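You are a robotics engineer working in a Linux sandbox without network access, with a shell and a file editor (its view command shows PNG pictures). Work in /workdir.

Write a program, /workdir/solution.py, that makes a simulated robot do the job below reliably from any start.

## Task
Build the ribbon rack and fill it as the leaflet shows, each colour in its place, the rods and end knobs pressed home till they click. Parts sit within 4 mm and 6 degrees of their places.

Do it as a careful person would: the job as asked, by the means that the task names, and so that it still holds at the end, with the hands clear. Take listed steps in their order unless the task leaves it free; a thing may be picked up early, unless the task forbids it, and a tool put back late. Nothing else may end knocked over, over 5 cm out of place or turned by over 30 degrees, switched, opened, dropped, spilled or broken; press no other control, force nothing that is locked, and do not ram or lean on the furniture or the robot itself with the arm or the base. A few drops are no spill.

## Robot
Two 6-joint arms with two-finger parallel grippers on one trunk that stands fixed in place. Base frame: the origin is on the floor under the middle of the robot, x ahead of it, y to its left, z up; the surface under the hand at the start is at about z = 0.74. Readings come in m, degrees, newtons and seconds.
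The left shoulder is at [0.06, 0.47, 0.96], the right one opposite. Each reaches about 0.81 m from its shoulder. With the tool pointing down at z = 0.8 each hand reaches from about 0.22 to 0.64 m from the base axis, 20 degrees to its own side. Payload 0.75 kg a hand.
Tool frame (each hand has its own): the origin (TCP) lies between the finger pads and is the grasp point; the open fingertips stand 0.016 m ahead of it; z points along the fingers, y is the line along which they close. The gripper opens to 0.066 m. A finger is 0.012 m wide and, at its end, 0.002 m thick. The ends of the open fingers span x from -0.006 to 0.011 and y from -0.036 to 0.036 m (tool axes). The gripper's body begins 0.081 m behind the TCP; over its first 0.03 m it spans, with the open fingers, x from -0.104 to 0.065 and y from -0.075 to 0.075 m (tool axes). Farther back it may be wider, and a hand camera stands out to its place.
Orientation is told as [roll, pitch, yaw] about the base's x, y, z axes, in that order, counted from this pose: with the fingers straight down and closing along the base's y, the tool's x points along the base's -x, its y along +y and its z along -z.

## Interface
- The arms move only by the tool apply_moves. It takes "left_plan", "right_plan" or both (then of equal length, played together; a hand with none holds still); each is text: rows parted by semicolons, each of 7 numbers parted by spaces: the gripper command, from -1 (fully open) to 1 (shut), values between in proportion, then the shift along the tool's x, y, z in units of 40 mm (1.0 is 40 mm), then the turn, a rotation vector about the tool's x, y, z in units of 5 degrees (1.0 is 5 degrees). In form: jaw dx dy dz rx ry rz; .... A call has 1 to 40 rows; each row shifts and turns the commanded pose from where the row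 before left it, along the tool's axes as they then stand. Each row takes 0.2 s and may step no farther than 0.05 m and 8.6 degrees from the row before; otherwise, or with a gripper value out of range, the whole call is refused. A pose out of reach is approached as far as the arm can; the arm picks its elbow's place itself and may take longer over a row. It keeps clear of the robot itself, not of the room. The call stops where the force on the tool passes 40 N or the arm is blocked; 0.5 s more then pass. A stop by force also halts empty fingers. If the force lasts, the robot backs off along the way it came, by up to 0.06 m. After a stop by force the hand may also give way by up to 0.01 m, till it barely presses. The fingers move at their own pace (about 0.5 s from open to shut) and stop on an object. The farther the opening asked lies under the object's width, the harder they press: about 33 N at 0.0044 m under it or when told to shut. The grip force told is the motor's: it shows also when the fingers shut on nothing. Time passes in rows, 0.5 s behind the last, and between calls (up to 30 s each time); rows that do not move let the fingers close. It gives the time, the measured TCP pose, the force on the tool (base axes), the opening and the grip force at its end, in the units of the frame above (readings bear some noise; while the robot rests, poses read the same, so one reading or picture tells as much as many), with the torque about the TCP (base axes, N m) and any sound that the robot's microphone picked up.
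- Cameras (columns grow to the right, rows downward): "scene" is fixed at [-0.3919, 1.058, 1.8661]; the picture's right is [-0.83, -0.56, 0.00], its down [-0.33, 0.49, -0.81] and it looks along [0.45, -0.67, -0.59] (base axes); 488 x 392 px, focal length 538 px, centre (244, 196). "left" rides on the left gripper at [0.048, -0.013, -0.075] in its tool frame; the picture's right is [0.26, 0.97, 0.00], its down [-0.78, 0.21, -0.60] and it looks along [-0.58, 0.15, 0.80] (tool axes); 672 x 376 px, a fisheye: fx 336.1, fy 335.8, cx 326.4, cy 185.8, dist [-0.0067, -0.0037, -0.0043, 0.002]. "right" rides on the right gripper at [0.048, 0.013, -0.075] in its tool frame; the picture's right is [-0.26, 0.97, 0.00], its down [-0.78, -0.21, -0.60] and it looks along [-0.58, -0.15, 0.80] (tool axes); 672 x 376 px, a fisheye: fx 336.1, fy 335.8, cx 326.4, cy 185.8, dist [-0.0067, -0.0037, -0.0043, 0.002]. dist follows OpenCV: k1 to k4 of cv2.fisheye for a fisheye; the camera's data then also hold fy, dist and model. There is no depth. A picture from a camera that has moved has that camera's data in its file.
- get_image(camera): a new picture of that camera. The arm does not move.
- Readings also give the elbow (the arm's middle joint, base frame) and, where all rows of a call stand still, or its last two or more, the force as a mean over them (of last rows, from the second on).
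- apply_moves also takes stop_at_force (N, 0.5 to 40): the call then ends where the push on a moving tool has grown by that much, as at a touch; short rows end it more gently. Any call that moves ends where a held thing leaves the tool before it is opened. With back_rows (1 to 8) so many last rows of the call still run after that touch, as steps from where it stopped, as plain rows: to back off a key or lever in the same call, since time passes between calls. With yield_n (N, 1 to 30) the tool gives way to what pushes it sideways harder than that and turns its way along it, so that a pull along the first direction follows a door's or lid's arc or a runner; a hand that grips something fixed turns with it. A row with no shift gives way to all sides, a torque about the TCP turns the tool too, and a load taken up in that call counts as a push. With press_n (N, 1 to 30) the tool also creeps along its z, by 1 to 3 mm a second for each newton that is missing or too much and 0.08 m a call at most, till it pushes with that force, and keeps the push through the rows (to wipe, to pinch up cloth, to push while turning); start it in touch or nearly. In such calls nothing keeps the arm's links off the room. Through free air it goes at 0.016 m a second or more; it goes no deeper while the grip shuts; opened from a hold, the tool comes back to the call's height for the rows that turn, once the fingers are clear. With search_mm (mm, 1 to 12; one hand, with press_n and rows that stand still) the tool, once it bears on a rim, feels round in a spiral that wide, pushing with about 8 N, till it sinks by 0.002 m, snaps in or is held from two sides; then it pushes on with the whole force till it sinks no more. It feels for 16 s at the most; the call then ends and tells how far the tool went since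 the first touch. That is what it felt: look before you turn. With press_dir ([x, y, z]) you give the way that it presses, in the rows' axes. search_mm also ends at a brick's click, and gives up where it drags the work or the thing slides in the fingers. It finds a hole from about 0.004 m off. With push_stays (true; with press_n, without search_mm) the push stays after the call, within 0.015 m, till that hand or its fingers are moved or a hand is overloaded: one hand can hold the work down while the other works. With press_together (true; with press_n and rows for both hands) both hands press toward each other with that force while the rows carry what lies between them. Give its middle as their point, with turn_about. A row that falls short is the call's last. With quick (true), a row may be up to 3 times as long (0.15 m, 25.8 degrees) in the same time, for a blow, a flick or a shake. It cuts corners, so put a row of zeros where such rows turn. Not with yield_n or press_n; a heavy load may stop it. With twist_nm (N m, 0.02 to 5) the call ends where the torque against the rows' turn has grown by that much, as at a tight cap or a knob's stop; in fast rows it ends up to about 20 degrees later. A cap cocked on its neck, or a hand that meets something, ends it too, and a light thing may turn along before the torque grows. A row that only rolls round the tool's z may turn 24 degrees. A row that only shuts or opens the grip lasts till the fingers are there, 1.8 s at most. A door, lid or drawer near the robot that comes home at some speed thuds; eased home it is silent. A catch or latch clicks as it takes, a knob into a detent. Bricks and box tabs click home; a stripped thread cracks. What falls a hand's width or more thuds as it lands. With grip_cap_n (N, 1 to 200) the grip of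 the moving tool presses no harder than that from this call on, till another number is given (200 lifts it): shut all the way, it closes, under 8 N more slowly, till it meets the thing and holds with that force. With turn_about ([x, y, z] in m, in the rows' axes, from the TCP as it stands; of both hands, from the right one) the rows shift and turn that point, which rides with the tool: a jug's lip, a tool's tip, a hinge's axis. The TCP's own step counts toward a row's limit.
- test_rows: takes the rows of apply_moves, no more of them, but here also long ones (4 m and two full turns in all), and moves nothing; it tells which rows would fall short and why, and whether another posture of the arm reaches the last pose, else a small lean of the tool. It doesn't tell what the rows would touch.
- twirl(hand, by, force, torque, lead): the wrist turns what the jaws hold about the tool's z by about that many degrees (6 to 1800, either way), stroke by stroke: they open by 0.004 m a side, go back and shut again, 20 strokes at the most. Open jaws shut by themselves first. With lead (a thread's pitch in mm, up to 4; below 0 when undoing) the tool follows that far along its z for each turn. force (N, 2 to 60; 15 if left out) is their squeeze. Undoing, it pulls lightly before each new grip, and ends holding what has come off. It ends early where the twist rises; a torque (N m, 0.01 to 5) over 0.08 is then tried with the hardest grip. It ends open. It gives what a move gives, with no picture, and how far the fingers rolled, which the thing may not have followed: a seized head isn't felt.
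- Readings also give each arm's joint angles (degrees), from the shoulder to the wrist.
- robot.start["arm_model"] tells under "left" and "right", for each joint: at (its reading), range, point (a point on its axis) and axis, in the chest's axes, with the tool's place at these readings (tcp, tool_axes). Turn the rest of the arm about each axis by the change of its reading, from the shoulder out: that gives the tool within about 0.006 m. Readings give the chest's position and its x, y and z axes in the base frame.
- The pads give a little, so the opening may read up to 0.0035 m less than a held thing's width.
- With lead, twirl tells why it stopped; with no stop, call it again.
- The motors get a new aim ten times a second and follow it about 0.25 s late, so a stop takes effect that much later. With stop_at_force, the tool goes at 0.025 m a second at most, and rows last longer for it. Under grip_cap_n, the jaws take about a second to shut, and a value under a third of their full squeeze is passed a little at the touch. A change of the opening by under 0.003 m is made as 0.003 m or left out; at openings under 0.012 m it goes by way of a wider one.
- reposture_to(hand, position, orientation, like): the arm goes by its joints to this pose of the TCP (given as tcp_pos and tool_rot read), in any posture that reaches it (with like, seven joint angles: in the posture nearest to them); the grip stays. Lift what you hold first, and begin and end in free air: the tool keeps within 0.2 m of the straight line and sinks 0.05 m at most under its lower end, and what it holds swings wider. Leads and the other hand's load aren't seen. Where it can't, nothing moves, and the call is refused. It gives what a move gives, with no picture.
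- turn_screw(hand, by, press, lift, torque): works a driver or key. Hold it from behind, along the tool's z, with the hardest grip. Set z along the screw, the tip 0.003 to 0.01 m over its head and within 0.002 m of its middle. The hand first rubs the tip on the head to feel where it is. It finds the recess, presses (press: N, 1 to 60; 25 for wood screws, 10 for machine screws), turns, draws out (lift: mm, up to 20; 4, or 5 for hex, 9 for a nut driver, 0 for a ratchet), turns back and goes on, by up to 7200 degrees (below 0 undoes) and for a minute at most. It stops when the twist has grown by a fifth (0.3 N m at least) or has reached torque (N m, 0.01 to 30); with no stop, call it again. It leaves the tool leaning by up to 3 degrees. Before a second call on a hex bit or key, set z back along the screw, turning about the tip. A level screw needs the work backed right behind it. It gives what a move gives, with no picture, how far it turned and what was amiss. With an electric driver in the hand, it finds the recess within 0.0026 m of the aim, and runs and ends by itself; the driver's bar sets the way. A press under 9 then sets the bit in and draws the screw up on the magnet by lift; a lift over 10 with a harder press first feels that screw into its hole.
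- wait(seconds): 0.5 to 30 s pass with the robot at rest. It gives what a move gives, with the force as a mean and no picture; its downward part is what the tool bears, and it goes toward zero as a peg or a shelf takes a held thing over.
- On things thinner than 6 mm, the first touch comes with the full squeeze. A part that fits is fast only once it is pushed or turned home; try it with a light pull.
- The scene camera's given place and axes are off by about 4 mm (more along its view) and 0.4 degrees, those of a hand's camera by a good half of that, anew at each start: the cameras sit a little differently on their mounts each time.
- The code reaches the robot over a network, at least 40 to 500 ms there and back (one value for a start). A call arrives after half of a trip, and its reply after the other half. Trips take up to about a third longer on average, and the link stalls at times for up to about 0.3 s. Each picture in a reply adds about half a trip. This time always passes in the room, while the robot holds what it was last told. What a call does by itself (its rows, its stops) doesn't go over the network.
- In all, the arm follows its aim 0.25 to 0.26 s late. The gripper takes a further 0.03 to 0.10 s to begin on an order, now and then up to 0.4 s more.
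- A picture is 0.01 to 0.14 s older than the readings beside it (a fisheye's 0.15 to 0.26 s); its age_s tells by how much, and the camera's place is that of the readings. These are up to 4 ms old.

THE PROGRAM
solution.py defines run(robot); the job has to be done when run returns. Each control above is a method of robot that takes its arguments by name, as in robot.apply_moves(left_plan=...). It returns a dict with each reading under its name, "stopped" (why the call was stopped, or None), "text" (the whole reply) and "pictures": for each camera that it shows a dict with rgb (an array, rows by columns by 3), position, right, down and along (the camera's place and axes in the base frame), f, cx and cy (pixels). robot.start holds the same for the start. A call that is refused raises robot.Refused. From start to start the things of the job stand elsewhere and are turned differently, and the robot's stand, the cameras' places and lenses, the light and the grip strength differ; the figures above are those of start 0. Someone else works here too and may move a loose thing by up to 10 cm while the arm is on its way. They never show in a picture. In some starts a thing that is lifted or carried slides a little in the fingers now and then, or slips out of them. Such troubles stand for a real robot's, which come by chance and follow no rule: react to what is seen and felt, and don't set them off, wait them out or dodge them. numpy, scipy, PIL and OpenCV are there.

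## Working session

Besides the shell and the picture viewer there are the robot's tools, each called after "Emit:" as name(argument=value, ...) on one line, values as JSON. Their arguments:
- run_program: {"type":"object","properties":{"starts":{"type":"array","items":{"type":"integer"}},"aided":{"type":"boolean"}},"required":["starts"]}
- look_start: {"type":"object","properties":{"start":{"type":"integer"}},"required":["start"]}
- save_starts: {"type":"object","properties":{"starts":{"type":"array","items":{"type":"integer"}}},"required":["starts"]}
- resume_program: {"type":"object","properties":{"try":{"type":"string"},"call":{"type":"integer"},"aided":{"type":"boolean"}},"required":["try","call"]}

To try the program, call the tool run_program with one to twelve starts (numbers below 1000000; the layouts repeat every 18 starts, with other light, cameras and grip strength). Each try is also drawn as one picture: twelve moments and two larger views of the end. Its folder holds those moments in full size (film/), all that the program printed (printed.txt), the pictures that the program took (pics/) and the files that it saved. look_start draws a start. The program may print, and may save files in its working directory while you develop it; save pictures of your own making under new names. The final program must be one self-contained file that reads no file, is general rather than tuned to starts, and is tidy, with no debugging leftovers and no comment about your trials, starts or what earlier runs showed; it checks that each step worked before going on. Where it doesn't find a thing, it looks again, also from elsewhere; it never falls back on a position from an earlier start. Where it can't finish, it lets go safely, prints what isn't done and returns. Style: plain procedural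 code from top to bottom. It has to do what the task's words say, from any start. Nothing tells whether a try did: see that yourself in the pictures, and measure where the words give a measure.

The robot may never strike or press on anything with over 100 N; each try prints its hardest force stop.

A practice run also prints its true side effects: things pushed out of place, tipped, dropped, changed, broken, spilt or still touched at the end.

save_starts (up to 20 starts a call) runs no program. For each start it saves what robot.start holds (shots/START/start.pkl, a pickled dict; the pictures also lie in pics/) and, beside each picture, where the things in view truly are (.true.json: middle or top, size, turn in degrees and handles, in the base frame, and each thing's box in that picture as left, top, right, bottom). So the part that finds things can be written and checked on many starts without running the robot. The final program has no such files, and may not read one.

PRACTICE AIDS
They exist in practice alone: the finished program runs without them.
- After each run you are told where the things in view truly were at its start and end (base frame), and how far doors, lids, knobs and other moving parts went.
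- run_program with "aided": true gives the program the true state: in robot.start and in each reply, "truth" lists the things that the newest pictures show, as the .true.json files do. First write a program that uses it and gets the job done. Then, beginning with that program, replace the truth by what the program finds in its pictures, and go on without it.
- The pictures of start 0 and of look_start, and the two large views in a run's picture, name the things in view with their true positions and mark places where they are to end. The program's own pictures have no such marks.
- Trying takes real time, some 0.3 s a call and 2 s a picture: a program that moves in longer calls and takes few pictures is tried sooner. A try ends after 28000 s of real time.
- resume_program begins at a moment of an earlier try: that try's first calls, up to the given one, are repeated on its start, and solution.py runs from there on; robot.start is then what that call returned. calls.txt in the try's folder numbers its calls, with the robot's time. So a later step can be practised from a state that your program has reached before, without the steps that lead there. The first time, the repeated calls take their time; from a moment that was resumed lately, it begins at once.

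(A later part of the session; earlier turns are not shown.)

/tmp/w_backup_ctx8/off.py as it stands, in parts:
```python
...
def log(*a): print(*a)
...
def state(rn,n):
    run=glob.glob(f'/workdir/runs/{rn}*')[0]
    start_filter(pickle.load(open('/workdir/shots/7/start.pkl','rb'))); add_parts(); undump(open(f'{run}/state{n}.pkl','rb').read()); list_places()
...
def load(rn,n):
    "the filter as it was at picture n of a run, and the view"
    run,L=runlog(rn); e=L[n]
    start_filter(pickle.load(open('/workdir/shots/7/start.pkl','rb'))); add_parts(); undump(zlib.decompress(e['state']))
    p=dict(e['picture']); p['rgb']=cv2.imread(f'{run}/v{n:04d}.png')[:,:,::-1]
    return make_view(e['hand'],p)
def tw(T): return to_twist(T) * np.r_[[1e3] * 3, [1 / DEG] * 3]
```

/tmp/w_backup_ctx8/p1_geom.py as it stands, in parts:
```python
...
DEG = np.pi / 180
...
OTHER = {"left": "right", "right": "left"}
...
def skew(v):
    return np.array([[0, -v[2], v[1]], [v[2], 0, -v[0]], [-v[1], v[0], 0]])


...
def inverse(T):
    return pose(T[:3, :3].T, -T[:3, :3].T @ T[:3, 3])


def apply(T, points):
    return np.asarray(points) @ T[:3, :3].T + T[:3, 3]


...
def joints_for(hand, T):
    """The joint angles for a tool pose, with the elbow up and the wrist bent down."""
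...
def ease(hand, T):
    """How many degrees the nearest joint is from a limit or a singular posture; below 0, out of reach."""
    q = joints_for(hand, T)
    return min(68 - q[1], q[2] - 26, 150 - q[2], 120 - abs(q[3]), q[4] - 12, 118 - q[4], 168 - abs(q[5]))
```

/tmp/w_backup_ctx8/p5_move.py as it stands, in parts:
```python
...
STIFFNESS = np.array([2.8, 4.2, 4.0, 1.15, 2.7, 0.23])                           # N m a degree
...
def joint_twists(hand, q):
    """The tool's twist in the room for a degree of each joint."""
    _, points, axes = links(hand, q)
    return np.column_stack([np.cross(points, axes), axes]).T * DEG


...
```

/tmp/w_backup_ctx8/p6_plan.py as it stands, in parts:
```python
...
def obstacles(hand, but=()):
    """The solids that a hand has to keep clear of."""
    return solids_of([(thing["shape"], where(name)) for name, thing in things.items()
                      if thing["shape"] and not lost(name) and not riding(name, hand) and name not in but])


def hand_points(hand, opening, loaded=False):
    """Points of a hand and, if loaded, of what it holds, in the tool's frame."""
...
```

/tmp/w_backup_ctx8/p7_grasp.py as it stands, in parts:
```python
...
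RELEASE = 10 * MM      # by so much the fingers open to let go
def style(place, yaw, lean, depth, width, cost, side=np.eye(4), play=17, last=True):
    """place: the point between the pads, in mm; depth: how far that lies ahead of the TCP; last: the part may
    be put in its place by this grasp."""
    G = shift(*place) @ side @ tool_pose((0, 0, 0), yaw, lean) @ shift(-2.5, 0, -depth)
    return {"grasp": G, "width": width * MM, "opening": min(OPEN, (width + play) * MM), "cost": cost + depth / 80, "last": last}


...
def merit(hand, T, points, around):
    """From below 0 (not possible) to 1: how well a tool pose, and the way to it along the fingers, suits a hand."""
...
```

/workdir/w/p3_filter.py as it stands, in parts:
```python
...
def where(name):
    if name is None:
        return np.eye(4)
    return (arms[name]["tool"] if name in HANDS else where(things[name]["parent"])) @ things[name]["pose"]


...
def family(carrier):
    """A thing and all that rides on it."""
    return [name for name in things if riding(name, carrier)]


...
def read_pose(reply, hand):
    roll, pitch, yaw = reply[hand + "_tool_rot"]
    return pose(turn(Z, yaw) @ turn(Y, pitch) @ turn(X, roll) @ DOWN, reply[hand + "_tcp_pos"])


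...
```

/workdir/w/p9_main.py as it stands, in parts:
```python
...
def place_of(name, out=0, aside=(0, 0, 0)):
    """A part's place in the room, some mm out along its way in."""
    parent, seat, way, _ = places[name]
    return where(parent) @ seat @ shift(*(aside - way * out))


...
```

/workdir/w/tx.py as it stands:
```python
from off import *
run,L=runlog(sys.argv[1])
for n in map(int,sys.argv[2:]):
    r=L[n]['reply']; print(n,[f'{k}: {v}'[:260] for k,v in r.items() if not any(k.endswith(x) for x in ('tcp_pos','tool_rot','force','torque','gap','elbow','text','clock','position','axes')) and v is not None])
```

```bash
cd /workdir/w; cat > t25.py <<'E'
from off import *
import re
rn='027_start243'; state(rn,739)
name='bar'; goal=place_of(name)
print(tw(where('base')).round())
for hand,y,yaw in (('right',-56,90),('right',-56,-90),('left',-56,-90),('left',-56,90),('left',56,-90)):
  for lean in (-24,-12,0,12,24,37,50):
    w=style((0,y,0),yaw,lean,8,13.8,0); T=goal@w['grasp']
    q=joints_for(hand,T); J=joint_twists(hand,q); p=apply(goal,[0,y*0.05/56,-0.033])
    J=goal[:3,:3].T@(J[:3]-skew(p)@J[3:]); C=J@np.diag(1/STIFFNESS)@J.T/DEG*1e3
    g=C@-Z; K=np.linalg.inv(C)
    pts=hand_points(hand,w['width']+RELEASE); around=obstacles(hand,family(OTHER[hand])+['bar'])
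    print(hand,y,yaw,lean,'q',q.round(),'ease %.0f'%ease(hand,T),'merit %.2f'%merit(hand,T,pts,around),'give mm/N',g.round(2),'force per mm',(K@-Z).round(1))
E
python3 t25.py
```

```text
[408. -30. 768.  -0.   0.  -3.]
right -56 90 -24 q [ 62.  48.  70. -10.  84. -22.] ease 20 merit -0.83 give mm/N [-0.34 -0.49 -1.06] force per mm [ 0.4  0.6 -1.4]
right -56 90 -12 q [ 60.  39.  83.  -6.  68. -24.] ease 29 merit -0.39 give mm/N [-0.36 -0.61 -1.07] force per mm [ 0.4  0.8 -1.5]
right -56 90 0 q [ 58.  33.  95.   0.  53. -29.] ease 35 merit 0.24 give mm/N [-0.4  -0.73 -1.11] force per mm [ 0.5  0.9 -1.7]
right -56 90 12 q [ 55.  28. 105.  10.  37. -39.] ease 25 merit 0.61 give mm/N [-0.47 -0.82 -1.16] force per mm [ 0.6  1.2 -1.9]
right -56 90 24 q [ 52.  25. 114.  34.  25. -64.] ease 13 merit 0.49 give mm/N [-0.55 -0.81 -1.19] force per mm [ 0.7  1.5 -2.2]
right -56 90 37 q [  48.   25.  121.   82.   22. -114.] ease 10 merit 0.59 give mm/N [-0.51 -0.78 -1.19] force per mm [ 0.8  1.9 -2.4]
right -56 90 50 q [  44.   28.  127.  115.   35. -150.] ease 5 merit 0.43 give mm/N [-0.54 -0.79 -1.24] force per mm [ 0.8  1.9 -2.4]
right -56 -90 -24 q [ 51.  25. 115.  35.  24. 115.] ease 12 merit 0.55 give mm/N [-0.56 -0.81 -1.19] force per mm [ 0.7  1.5 -2.2]
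right -56 -90 -12 q [ 55.  28. 106.  11.  37. 140.] ease 25 merit 0.66 give mm/N [-0.48 -0.83 -1.17] force per mm [ 0.6  1.2 -2. ]
right -56 -90 0 q [ 58.  32.  96.   0.  52. 151.] ease 17 merit 0.29 give mm/N [-0.41 -0.74 -1.12] force per mm [ 0.5  1.  -1.7]
right -56 -90 12 q [ 60.  39.  84.  -6.  68. 156.] ease 12 merit -0.21 give mm/N [-0.36 -0.62 -1.08] force per mm [ 0.4  0.8 -1.5]
right -56 -90 24 q [ 62.  47.  72. -10.  84. 158.] ease 10 merit -0.57 give mm/N [-0.34 -0.5  -1.06] force per mm [ 0.4  0.6 -1.4]
right -56 -90 37 q [ 64.  57.  56. -14. 101. 159.] ease 9 merit -0.54 give mm/N [-0.32 -0.39 -1.08] force per mm [ 0.3  0.6 -1.2]
right -56 -90 50 q [ 65.  70.  35. -19. 121. 156.] ease -3 merit -1.00 give mm/N [-0.27 -0.32 -1.11] force per mm [ 0.3  0.6 -1.2]
left -56 -90 -24 q [ 70.  77.  12. -10. 113. -25.] ease -14 merit -1.00 give mm/N [-0.49  0.64 -1.93] force per mm [ 0.5 -1.  -1. ]
left -56 -90 -12 q [ 69.  76.  12.  -5. 103. -25.] ease -14 merit -1.00 give mm/N [-0.41  0.68 -1.91] force per mm [ 0.5 -0.9 -1. ]
left -56 -90 0 q [ 67.  75.  12.   0.  93. -26.] ease -14 merit -1.00 give mm/N [-0.37  0.71 -1.9 ] force per mm [ 0.4 -0.9 -0.9]
left -56 -90 12 q [ 65.  57.  49.   6.  64. -30.] ease 11 merit -0.20 give mm/N [-0.43  0.91 -1.97] force per mm [ 0.5 -1.  -1.1]
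left -56 -90 24 q [ 63.  49.  66.  17.  45. -40.] ease 19 merit -0.79 give mm/N [-0.5   1.01 -2.04] force per mm [ 0.5 -1.2 -1.2]
left -56 -90 37 q [ 61.  45.  79.  42.  29. -65.] ease 17 merit -0.76 give mm/N [-0.59  1.   -2.07] force per mm [ 0.6 -1.5 -1.4]
left -56 -90 50 q [  58.   45.   88.   85.   26. -108.] ease 14 merit -0.69 give mm/N [-0.54  0.96 -2.07] force per mm [ 0.8 -1.8 -1.5]
left -56 90 -24 q [ 63.  49.  68.  17.  44. 139.] ease 19 merit -0.80 give mm/N [-0.51  1.01 -2.05] force per mm [ 0.6 -1.2 -1.2]
left -56 90 -12 q [ 65.  56.  51.   6.  63. 149.] ease 12 merit -0.26 give mm/N [-0.43  0.92 -1.98] force per mm [ 0.5 -1.  -1.1]
left -56 90 0 q [ 67.  75.  12.   0.  93. 154.] ease -14 merit -1.00 give mm/N [-0.36  0.71 -1.9 ] force per mm [ 0.4 -0.9 -0.9]
left -56 90 12 q [ 68.  76.  12.  -5. 103. 155.] ease -14 merit -1.00 give mm/N [-0.41  0.69 -1.91] force per mm [ 0.5 -0.9 -1. ]
left -56 90 24 q [ 70.  77.  12. -10. 113. 155.] ease -14 merit -1.00 give mm/N [-0.49  0.65 -1.92] force per mm [ 0.5 -1.  -1. ]
left -56 90 37 q [ 71.  79.  12. -16. 123. 153.] ease -14 merit -1.00 give mm/N [-0.63  0.59 -1.97] force per mm [ 0.6 -1.1 -1. ]
left -56 90 50 q [ 72.  81.  12. -22. 133. 151.] ease -15 merit -1.00 give mm/N [-0.78  0.54 -2.06] force per mm [ 0.8 -1.4 -1.1]
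left 56 -90 -24 q [ 66.  63.  40. -11.  99. -27.] ease 5 merit -1.00 give mm/N [-0.39  0.49 -1.37] force per mm [ 0.4 -0.6 -1.1]
left 56 -90 -12 q [ 64.  51.  60.  -6.  79. -28.] ease 17 merit -0.75 give mm/N [-0.43  0.62 -1.38] force per mm [ 0.5 -0.7 -1.2]
left 56 -90 0 q [ 61.  43.  75.   0.  62. -32.] ease 25 merit -0.91 give mm/N [-0.46  0.76 -1.42] force per mm [ 0.5 -0.8 -1.3]
left 56 -90 12 q [ 59.  37.  87.   9.  46. -41.] ease 31 merit -1.00 give mm/N [-0.53  0.85 -1.48] force per mm [ 0.6 -1.  -1.5]
left 56 -90 24 q [ 56.  34.  97.  27.  33. -59.] ease 21 merit -0.83 give mm/N [-0.61  0.87 -1.52] force per mm [ 0.7 -1.2 -1.7]
left 56 -90 37 q [ 52.  33. 106.  64.  26. -96.] ease 14 merit -0.69 give mm/N [-0.62  0.82 -1.51] force per mm [ 0.8 -1.6 -1.8]
left 56 -90 50 q [  49.   34.  112.  100.   33. -134.] ease 20 merit -0.81 give mm/N [-0.6   0.82 -1.55] force per mm [ 0.9 -1.7 -1.9]
```

```bash
cd /workdir/w; grep -n -B14 -A12 -m1 "TROUBLE" ../runs/027_start247/log.txt | cut -c1-175; python3 tx.py 027_start247 341 342 343 345 347; grep -n "BAR_X, BAR_Y" /tmp/w_backup_ctx8/p2_shapes.py | head -2
```

```text
462-  #338 r see tray:54/0.93 base:35/0.80 rod1:4/0.49 rod2:40/0.98 s1:64/0.92 s2:48/1.00 s4:13/0.92 s5:93/0.96 s7:59/0.92 s8:33/0.58 s9:44/0.91 s12:6/0.83
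463-   lined up spool 5 [-0.1 -1.2  0.9 -0.   0.1  0.6] hold [   3.4    0.     1.7 -122.1 -122.1  -10.8]
464-  #339 r t527 n9 at [441. -45. 845.] err [ 0.7 -0.7 -0.6 -0.2 -0.   0.1] F [-7.3, -7.6, -0.7] gap 53.8 g 32.9
465-  #340 r see tray:92/0.99 base:25/0.96 rod2:42/0.99 rod3:28/0.86 s1:64/0.92 s2:33/1.00 s5:81/0.99 s6:1/1.00 s7:49/0.92 s8:2/0.50 s9:14/0.71 s11:34/1.00 s12:7/0.86
466-   entered spool 5 8 6.3 [  0.6 -49.1  -0.9   0.4  -0.1   0.1]
467-  #341 r t530 n7 at [442.   2. 845.] err [-0.1 -1.  -1.9 -0.  -0.1  0.1] F [0.7, 0.1, 0.4] gap 53.8 g 33.2
468-   seated spool 5 [-0.  -1.  -1.9 -0.  -0.1  0.1]
469-  #342 r t531 n0 at [441.   1. 839.] err  F [1.8, 2.2, 0.6] gap 64.7 g 0.0
470-  #343 r t533 n4 at [433.  -1. 897.] err [ 0.2 -2.   9.5  0.9 -0.7  0.4] F [5.1, 6.5, -1.1] gap 64.7 g 0.1
471-  #344 r see f-1:77/0.84 tray:95/0.99 base:126/0.99 up:76/0.97 rod1:11/0.93 rod2:52/0.95 rod3:49/1.00 s1:52/0.90 s2:6/0.50 s3:48/0.62 s4:22/0.86 s5:34/0.68 s6:43/0.93 s7:3
472-   placed spool 5 34/0.68 [-0.3 -0.4 -1.8 -0.6  0.   0.1] base [425.9 -21.4 768.1   0.   -0.1  -2.3]
473-== done spool 5 call 344
474-step right spool 4 merit 0.65 G [   2.   -6.    9. -100.  107.   52.] q [ -12.   31.  121.   51.   60. -135.]
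475-  #345 r t536 n32 at [432.  -1. 899.] err [  47.3  444.    70.     3.    67.2 -158.7] F [6.0, 7.1, -1.0] gap 64.7 g 0.0
476:TROUBLE spool 4 the right hand has not got where it should
477-  #347 STOP stopped in row 12 (right hand): the force on the tool passed its limit at 40 N (the readings are from after the stop); the commanded pose is now the measured o
478-TROUBLE spool 4 a move was stopped: stopped in row 12 (right hand): the force on the tool passed its limit at 40 N (the readings are from after the stop); the commanded po
479-  #348 r t544 n15 at [ 298. -355. 1038.] err [-1.9  5.4  8.2 -0.  -0.9  0.6] F [4.6, 3.0, 1.7] gap 64.7 g 0.0
480-  #349 r t546 n6 at [ 326. -145. 1014.] err [ 0.8  0.5  2.4 -0.1 -0.  -0.1] F [-4.0, -4.8, -2.8] gap 64.7 g 0.0
481-  #350 r see mat:21/1.00 tray:87/0.06 base:94/0.80 up:58/0.97 rod1:7/0.95 rod2:13/0.82 rod3:36/0.94 knob2:6/1.00 knob3:12/0.97 s1:14/0.00 s2:13/0.77 s3:17/0.94 s5:27/0.81 
482-  #351 r t548 n2 at [320. -98. 971.] err [-0.2  0.1 -0.2 -0.2 -0.1 -0.1] F [-2.8, -5.7, -0.9] gap 64.7 g 0.0
483-  #352 r see mat:16/1.00 tray:76/0.14 base:108/0.86 up:62/0.98 rod1:8/0.96 rod2:24/0.63 rod3:42/0.88 s1:42/0.00 s2:11/0.91 s3:19/0.95 s4:12/0.17 s5:31/0.74 s6:4/0.75 s7:38
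484-  #353 r t550 n3 at [ 344. -123.  970.] err [-0.5  0.1 -0.7  0.1 -0.1 -0.2] F [3.9, 5.6, -0.1] gap 64.7 g 0.0
485-  #354 r see try base 1 [427. -22. 768.   0.  -0.  -2.] mat:19/0.95 tray:72/0.00 base:105/0.71 up:75/0.99 rod1:7/0.90 rod2:20/0.77 rod3:40/0.93 knob3:11/1.00 s2:11/0.91 s3
486-  #355 l t552 n7 at [ 367.  127. 1018.] err [-1.1  0.3  5.7 -0.3 -0.7  0.1] F [-4.2, 5.0, -2.3] gap 65.7 g 0.1
487-  #356 l see try base 1 [427. -22. 768.   0.  -0.  -2.] mat:31/1.00 tray:66/0.05 base:120/1.00 up:90/0.93 rod2:12/0.91 rod3:21/0.86 s1:29/0.00 s2:18/0.89 s3:17/1.00 s4:22/
488-  #357 r t556 n8 at [ 314. -407.  972.] err [-1.6  0.9 -0.   0.   0.1 -0.1] F [5.1, 0.9, -0.9] gap 64.7 g 0.1
341 ['left_joint angles: [22.6, -25.6, 0.0, 120.9, 1.7, 73.6, 0.3]', 'right_joint angles: [53.4, 69.1, 0.0, 15.0, -8.0, 90.3, 145.7]', "right joints allow a turn about the tool's z of: [30.0, -320.0]"]
342 ['left_joint angles: [22.6, -25.7, 0.0, 120.9, 1.7, 73.6, 0.3]', 'right_joint angles: [53.4, 69.4, 0.0, 15.7, -7.9, 90.1, 145.7]', "right joints allow a turn about the tool's z of: [30.0, -320.0]"]
343 ['left_joint angles: [22.6, -25.7, 0.0, 120.9, 1.7, 73.6, 0.3]', 'right_joint angles: [53.9, 62.9, 0.0, 17.4, -7.9, 93.7, 145.3]', "right joints allow a turn about the tool's z of: [10.0, -10.0]"]
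345 ['left_joint angles: [22.6, -25.7, 0.0, 120.9, 1.7, 73.6, 0.3]', 'right_joint angles: [53.9, 62.3, 0.0, 18.6, -7.9, 93.2, 145.4]', 'right hand out of reach, approached as far as the arm can: row 1 (row 1: the arm is stretched; short by 0.008 m and 3.0 degrees)', "right joints allow a turn about the tool's z of: [30.0, -320.0]"]
347 ['stopped: stopped in row 12 (right hand): the force on the tool passed its limit at 40 N (the readings are from after the stop); the commanded pose is now the measured one', 'left_joint angles: [22.6, -25.7, 0.0, 120.9, 1.7, 73.6, 0.3]', 'right_joint angles: [4.8, 60.5, 0.0, 47.9, 18.9, 54.7, 81.4]', 'right hand out of reach, approached as far as the arm can: row 11 (row 11: joint 2 at its end (1 is at the shoulder); short by 0.03 m and 1.0 degrees)', "right joints allow a turn about the tool's z of: [90.0, -250.0]", 'stops so far: 1, the hardest at 40 N', 'stopped in row 12 (right hand): the force on the tool passed its limit at 40 N (the readings are from after the stop); the commanded pose is now the measured one']
88:BAR_X, BAR_Y, BAR_LEGS = -105.0, -10.1, 50.0
102:    marks += [round_edge([BAR_X, BAR_Y + s * BAR_LEGS, 0], Z, 3.3, HOLLOW) for s in (-1, 1)]
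```

```bash
cd /workdir/w; cat > t26.py <<'E'
from off import *
for d in sorted(glob.glob('/workdir/runs/02[5-7]_start*')):
    try: L=pickle.load(open(d+'/log.pkl','rb'))
    except Exception: continue
    prev=None
    for i,e in enumerate(L):
        if e['name']!='apply_moves': continue
        r=e['reply']
        for k,v in r.items():
            if 'out of reach' in k:
                h=k.split()[0]; T=read_pose(r,h); rows=len(e['kw'].get(h+'_plan','').split(';'))
                print(d[-12:],e['n'],h,'rows',rows,'dt %.1f'%(r['clock']-prev),'aim-read',tw(inverse(T)@e['aim'][h]).round(),'|',str(v)[:150],'|',r['stopped'] and 'STOP')
        prev=r['clock']
    del L
E
python3 t26.py | cut -c1-270 | head -70; python3 - <<'E'
import pickle
L={e['n']:e for e in pickle.load(open('/workdir/runs/027_start247/log.pkl','rb'))}
print(L[345]['reply']['text'])
E
```

```text
026_start217 197 right rows 17 dt 3.8 aim-read [ 6.  6.  6. -0. -0. -0.] | row 15 (row 15: the arm would meet the robot's body; short by 0.009 m and 0.0 degrees) | None
026_start217 214 right rows 16 dt 3.5 aim-read [-4.  9.  2. -1. -1. -1.] | row 14 (row 14: the arm would meet the robot's body; short by 0.009 m and 2.0 degrees) | None
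026_start219 942 right rows 18 dt 2.2 aim-read [ 96. 286.  -3.  44.  -4.  36.] | row 4 (row 4: the arm would meet the other arm; short by 0.013 m and 2.0 degrees) | None
026_start219 944 left rows 4 dt 1.9 aim-read [ 7. 19. 28. -2. -1. -0.] | row 1 (row 1: the arm would meet the other arm; short by 0.02 m and 0.0 degrees) | None
026_start219 947 left rows 9 dt 2.3 aim-read [ 8. 20. 55. -2. -0. -0.] | row 1 (row 1: the arm would meet the other arm; short by 0.009 m and 0.0 degrees) | None
026_start219 950 left rows 9 dt 2.7 aim-read [ 8. 20. 56. -1. -0. -0.] | row 1 (row 1: the arm would meet the other arm; short by 0.01 m and 0.0 degrees) | None
026_start219 953 left rows 9 dt 2.2 aim-read [ 9. 20. 56. -1. -1. -0.] | row 1 (row 1: the arm would meet the other arm; short by 0.01 m and 0.0 degrees) | None
026_start219 956 left rows 9 dt 2.2 aim-read [ 9. 20. 56. -1. -1. -0.] | row 1 (row 1: the arm would meet the other arm; short by 0.01 m and 0.0 degrees) | None
026_start222 537 right rows 17 dt 2.4 aim-read [104. 296.  -7.  41.  -6.  38.] | row 4 (row 4: the arm would meet the other arm; short by 0.028 m and 5.0 degrees) | None
026_start222 539 left rows 3 dt 1.7 aim-read [ 6.  9. 27. -1. -1.  0.] | row 1 (row 1: the arm would meet the other arm; short by 0.033 m and 1.0 degrees) | None
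026_start222 542 left rows 8 dt 2.2 aim-read [ 7.  9. 53. -1. -1.  0.] | row 1 (row 1: the arm would meet the other arm; short by 0.011 m and 0.0 degrees) | None
026_start222 545 left rows 8 dt 2.4 aim-read [ 7. 10. 54. -0. -1.  0.] | row 1 (row 1: the arm would meet the other arm; short by 0.011 m and 0.0 degrees) | None
026_start222 548 left rows 8 dt 2.3 aim-read [ 7. 10. 54. -0. -1.  0.] | row 1 (row 1: the arm would meet the other arm; short by 0.011 m and 0.0 degrees) | None
026_start222 551 left rows 8 dt 2.4 aim-read [ 7. 10. 54.  0. -1.  0.] | row 1 (row 1: the arm would meet the other arm; short by 0.011 m and 0.0 degrees) | None
026_start229 341 right rows 32 dt 8.7 aim-read [ 5.  1.  5.  0. -0.  0.] | row 30 (row 30: joint 2 at its end (1 is at the shoulder); short by 0.009 m and 1.0 degrees) | None
026_start232 211 right rows 27 dt 6.2 aim-read [ 5.  7. 10. -0. -0. -0.] | row 25 (row 25: the arm would meet the robot's body; short by 0.011 m and 0.0 degrees) | None
026_start232 249 right rows 18 dt 4.3 aim-read [ 4.  7.  6. -0.  0. -0.] | row 16 (row 16: the arm would meet the robot's body; short by 0.007 m and 0.0 degrees) | None
026_start233 209 right rows 16 dt 3.4 aim-read [17.  7. 36. -1.  1. -0.] | row 13 (row 13: the arm would meet the robot's body; short by 0.017 m and 1.0 degrees) | None
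026_start233 211 right rows 8 dt 1.6 aim-read [-9. -2. 32. -0. -0.  0.] | row 3 (row 3: the arm would meet the robot's body; short by 0.009 m and 0.0 degrees) | None
026_start233 213 right rows 6 dt 1.2 aim-read [-8. -2. 33. -0. -0. -0.] | row 1 (row 1: the arm would meet the robot's body; short by 0.007 m and 0.0 degrees) | None
026_start233 215 right rows 6 dt 1.2 aim-read [-7. -2. 33. -0. -0. -0.] | row 1 (row 1: the arm would meet the robot's body; short by 0.007 m and 0.0 degrees) | None
026_start233 217 right rows 6 dt 1.2 aim-read [-7. -2. 33. -0. -0. -0.] | row 1 (row 1: the arm would meet the robot's body; short by 0.008 m and 0.0 degrees) | None
026_start233 225 right rows 11 dt 2.5 aim-read [ 8. 16. 18.  0. -1. -5.] | row 9 (row 9: the arm would meet the robot's body; short by 0.025 m and 5.0 degrees) | None
026_start233 227 right rows 6 dt 2.3 aim-read [-17.   9.  13.   0.  -1.  -3.] | row 3 (row 3: the arm would meet the robot's body; short by 0.009 m and 1.0 degrees) | None
026_start233 229 right rows 5 dt 1.2 aim-read [-15.   9.  14.   0.  -2.  -3.] | row 1 (row 1: the arm would meet the robot's body; short by 0.006 m and 1.0 degrees) | None
026_start233 231 right rows 5 dt 1.2 aim-read [-14.  10.  15.   0.  -3.  -3.] | row 1 (row 1: the arm would meet the robot's body; short by 0.006 m and 1.0 degrees) | None
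026_start233 233 right rows 5 dt 1.3 aim-read [-13.  10.  15.   0.  -3.  -2.] | row 1 (row 1: the arm would meet the robot's body; short by 0.006 m and 1.0 degrees) | None
026_start233 241 right rows 12 dt 2.6 aim-read [12. 18. 18.  1. -1. -5.] | row 10 (row 10: the arm would meet the robot's body; short by 0.026 m and 4.0 degrees) | None
026_start233 243 right rows 6 dt 1.5 aim-read [-17.  12.  15.   0.  -2.  -3.] | row 2 (row 2: the arm would meet the robot's body; short by 0.004 m and 1.0 degrees) | None
026_start233 245 right rows 5 dt 1.2 aim-read [-17.  12.  14.   0.  -1.  -3.] | row 1 (row 1: the arm would meet the robot's body; short by 0.006 m and 1.0 degrees) | None
026_start233 247 right rows 5 dt 1.2 aim-read [-16.  12.  14.   1.  -1.  -3.] | row 1 (row 1: the arm would meet the robot's body; short by 0.006 m and 1.0 degrees) | None
026_start233 249 right rows 5 dt 1.2 aim-read [-15.  14.  14.   1.  -1.  -2.] | row 1 (row 1: the arm would meet the robot's body; short by 0.006 m and 1.0 degrees) | None
026_start233 257 right rows 11 dt 2.5 aim-read [11. 24. 19. -0. -2. -5.] | row 9 (row 9: the arm would meet the robot's body; short by 0.031 m and 5.0 degrees) | None
026_start233 259 right rows 6 dt 1.4 aim-read [-19.  20.  17.  -0.  -3.  -4.] | row 2 (row 2: the arm would meet the robot's body; short by 0.009 m and 1.0 degrees) | None
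026_start233 261 right rows 5 dt 1.4 aim-read [-17.  19.  16.  -0.  -3.  -3.] | row 1 (row 1: the arm would meet the robot's body; short by 0.007 m and 1.0 degrees) | None
026_start233 263 right rows 5 dt 1.2 aim-read [-17.  19.  16.  -0.  -3.  -3.] | row 1 (row 1: the arm would meet the robot's body; short by 0.007 m and 1.0 degrees) | None
026_start233 265 right rows 5 dt 1.2 aim-read [-16.  19.  16.  -0.  -3.  -3.] | row 1 (row 1: the arm would meet the robot's body; short by 0.007 m and 1.0 degrees) | None
026_start233 273 right rows 12 dt 2.7 aim-read [17. 20. 21.  1. -1. -6.] | row 10 (row 10: the arm would meet the robot's body; short by 0.029 m and 5.0 degrees) | None
026_start233 275 right rows 6 dt 1.5 aim-read [-15.  21.  17.  -1.  -2.  -4.] | row 2 (row 2: the arm would meet the robot's body; short by 0.005 m and 1.0 degrees) | None
026_start233 277 right rows 5 dt 2.2 aim-read [-15.  20.  15.  -1.  -2.  -4.] | row 1 (row 1: the arm would meet the robot's body; short by 0.007 m and 1.0 degrees) | None
026_start233 279 right rows 5 dt 1.2 aim-read [-15.  19.  14.  -1.  -2.  -4.] | row 1 (row 1: the arm would meet the robot's body; short by 0.007 m and 1.0 degrees) | None
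026_start233 281 right rows 5 dt 1.2 aim-read [-15.  19.  14.  -1.  -1.  -4.] | row 1 (row 1: the arm would meet the robot's body; short by 0.007 m and 1.0 degrees) | None
026_start233 289 right rows 11 dt 2.5 aim-read [13. 24. 20. -0. -2. -5.] | row 9 (row 9: the arm would meet the robot's body; short by 0.03 m and 5.0 degrees) | None
026_start233 291 right rows 7 dt 1.4 aim-read [-17.  20.  17.  -0.  -3.  -3.] | row 2 (row 2: the arm would meet the robot's body; short by 0.003 m and 0.0 degrees) | None
026_start233 293 right rows 5 dt 1.2 aim-read [-17.  20.  16.  -0.  -3.  -4.] | row 1 (row 1: the arm would meet the robot's body; short by 0.008 m and 1.0 degrees) | None
026_start233 295 right rows 5 dt 1.3 aim-read [-16.  20.  16.  -0.  -3.  -4.] | row 1 (row 1: the arm would meet the robot's body; short by 0.007 m and 1.0 degrees) | None
026_start233 297 right rows 5 dt 1.2 aim-read [-15.  20.  16.  -0.  -3.  -4.] | row 1 (row 1: the arm would meet the robot's body; short by 0.007 m and 1.0 degrees) | None
027_start247 345 right rows 35 dt 2.5 aim-read [-442.  -39.   58.  -65.   29. -157.] | row 1 (row 1: the arm is stretched; short by 0.008 m and 3.0 degrees) | None
027_start247 346 right rows 40 dt 1.0 aim-read [-354. -112. -180.    1.    2. -112.] | row 1 (row 1: the arm is stretched; short by 0.013 m and 0.0 degrees) | None
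027_start247 347 right rows 40 dt 3.0 aim-read [ 123. -285. -337.   18.   -2. -106.] | row 11 (row 11: joint 2 at its end (1 is at the shoulder); short by 0.03 m and 1.0 degrees) | STOP
clock: 535.5
left_tcp_pos: [0.2988, 0.3645, 1.0328]
left_tool_rot: [-1.8, -11.2, -21.7]
left_wrist_force: [0.2, -0.1, -0.2]
left_wrist_torque: [-0.01, -0.02, -0.05]
left_finger_gap: 0.0
left_grip_force: 25.4
left_joint angles: [22.6, -25.7, 0.0, 120.9, 1.7, 73.6, 0.3]
left_elbow: [-0.0101, 0.4991, 1.256]
right_tcp_pos: [0.4416, 0.0064, 0.8978]
right_tool_rot: [9.8, 0.5, -92.4]
right_wrist_force: [6.0, 7.1, -1.0]
right_wrist_torque: [-0.12, 0.14, -0.01]
right_finger_gap: 0.0647
right_grip_force: 0.0
right_joint angles: [53.9, 62.3, 0.0, 18.6, -7.9, 93.2, 145.4]
right_elbow: [0.233, -0.2332, 1.0471]
right hand out of reach, approached as far as the arm can: row 1 (row 1: the arm is stretched; short by 0.008 m and 3.0 degrees)
right joints allow a turn about the tool's z of: [30.0, -320.0]
chest position: [-0.0001, 0.0003, 0.9601]
chest axes: [[1.0, 0.0, 0.0], [0.0, 1.0, 0.0], [0.0, 0.0, 1.0]]
```

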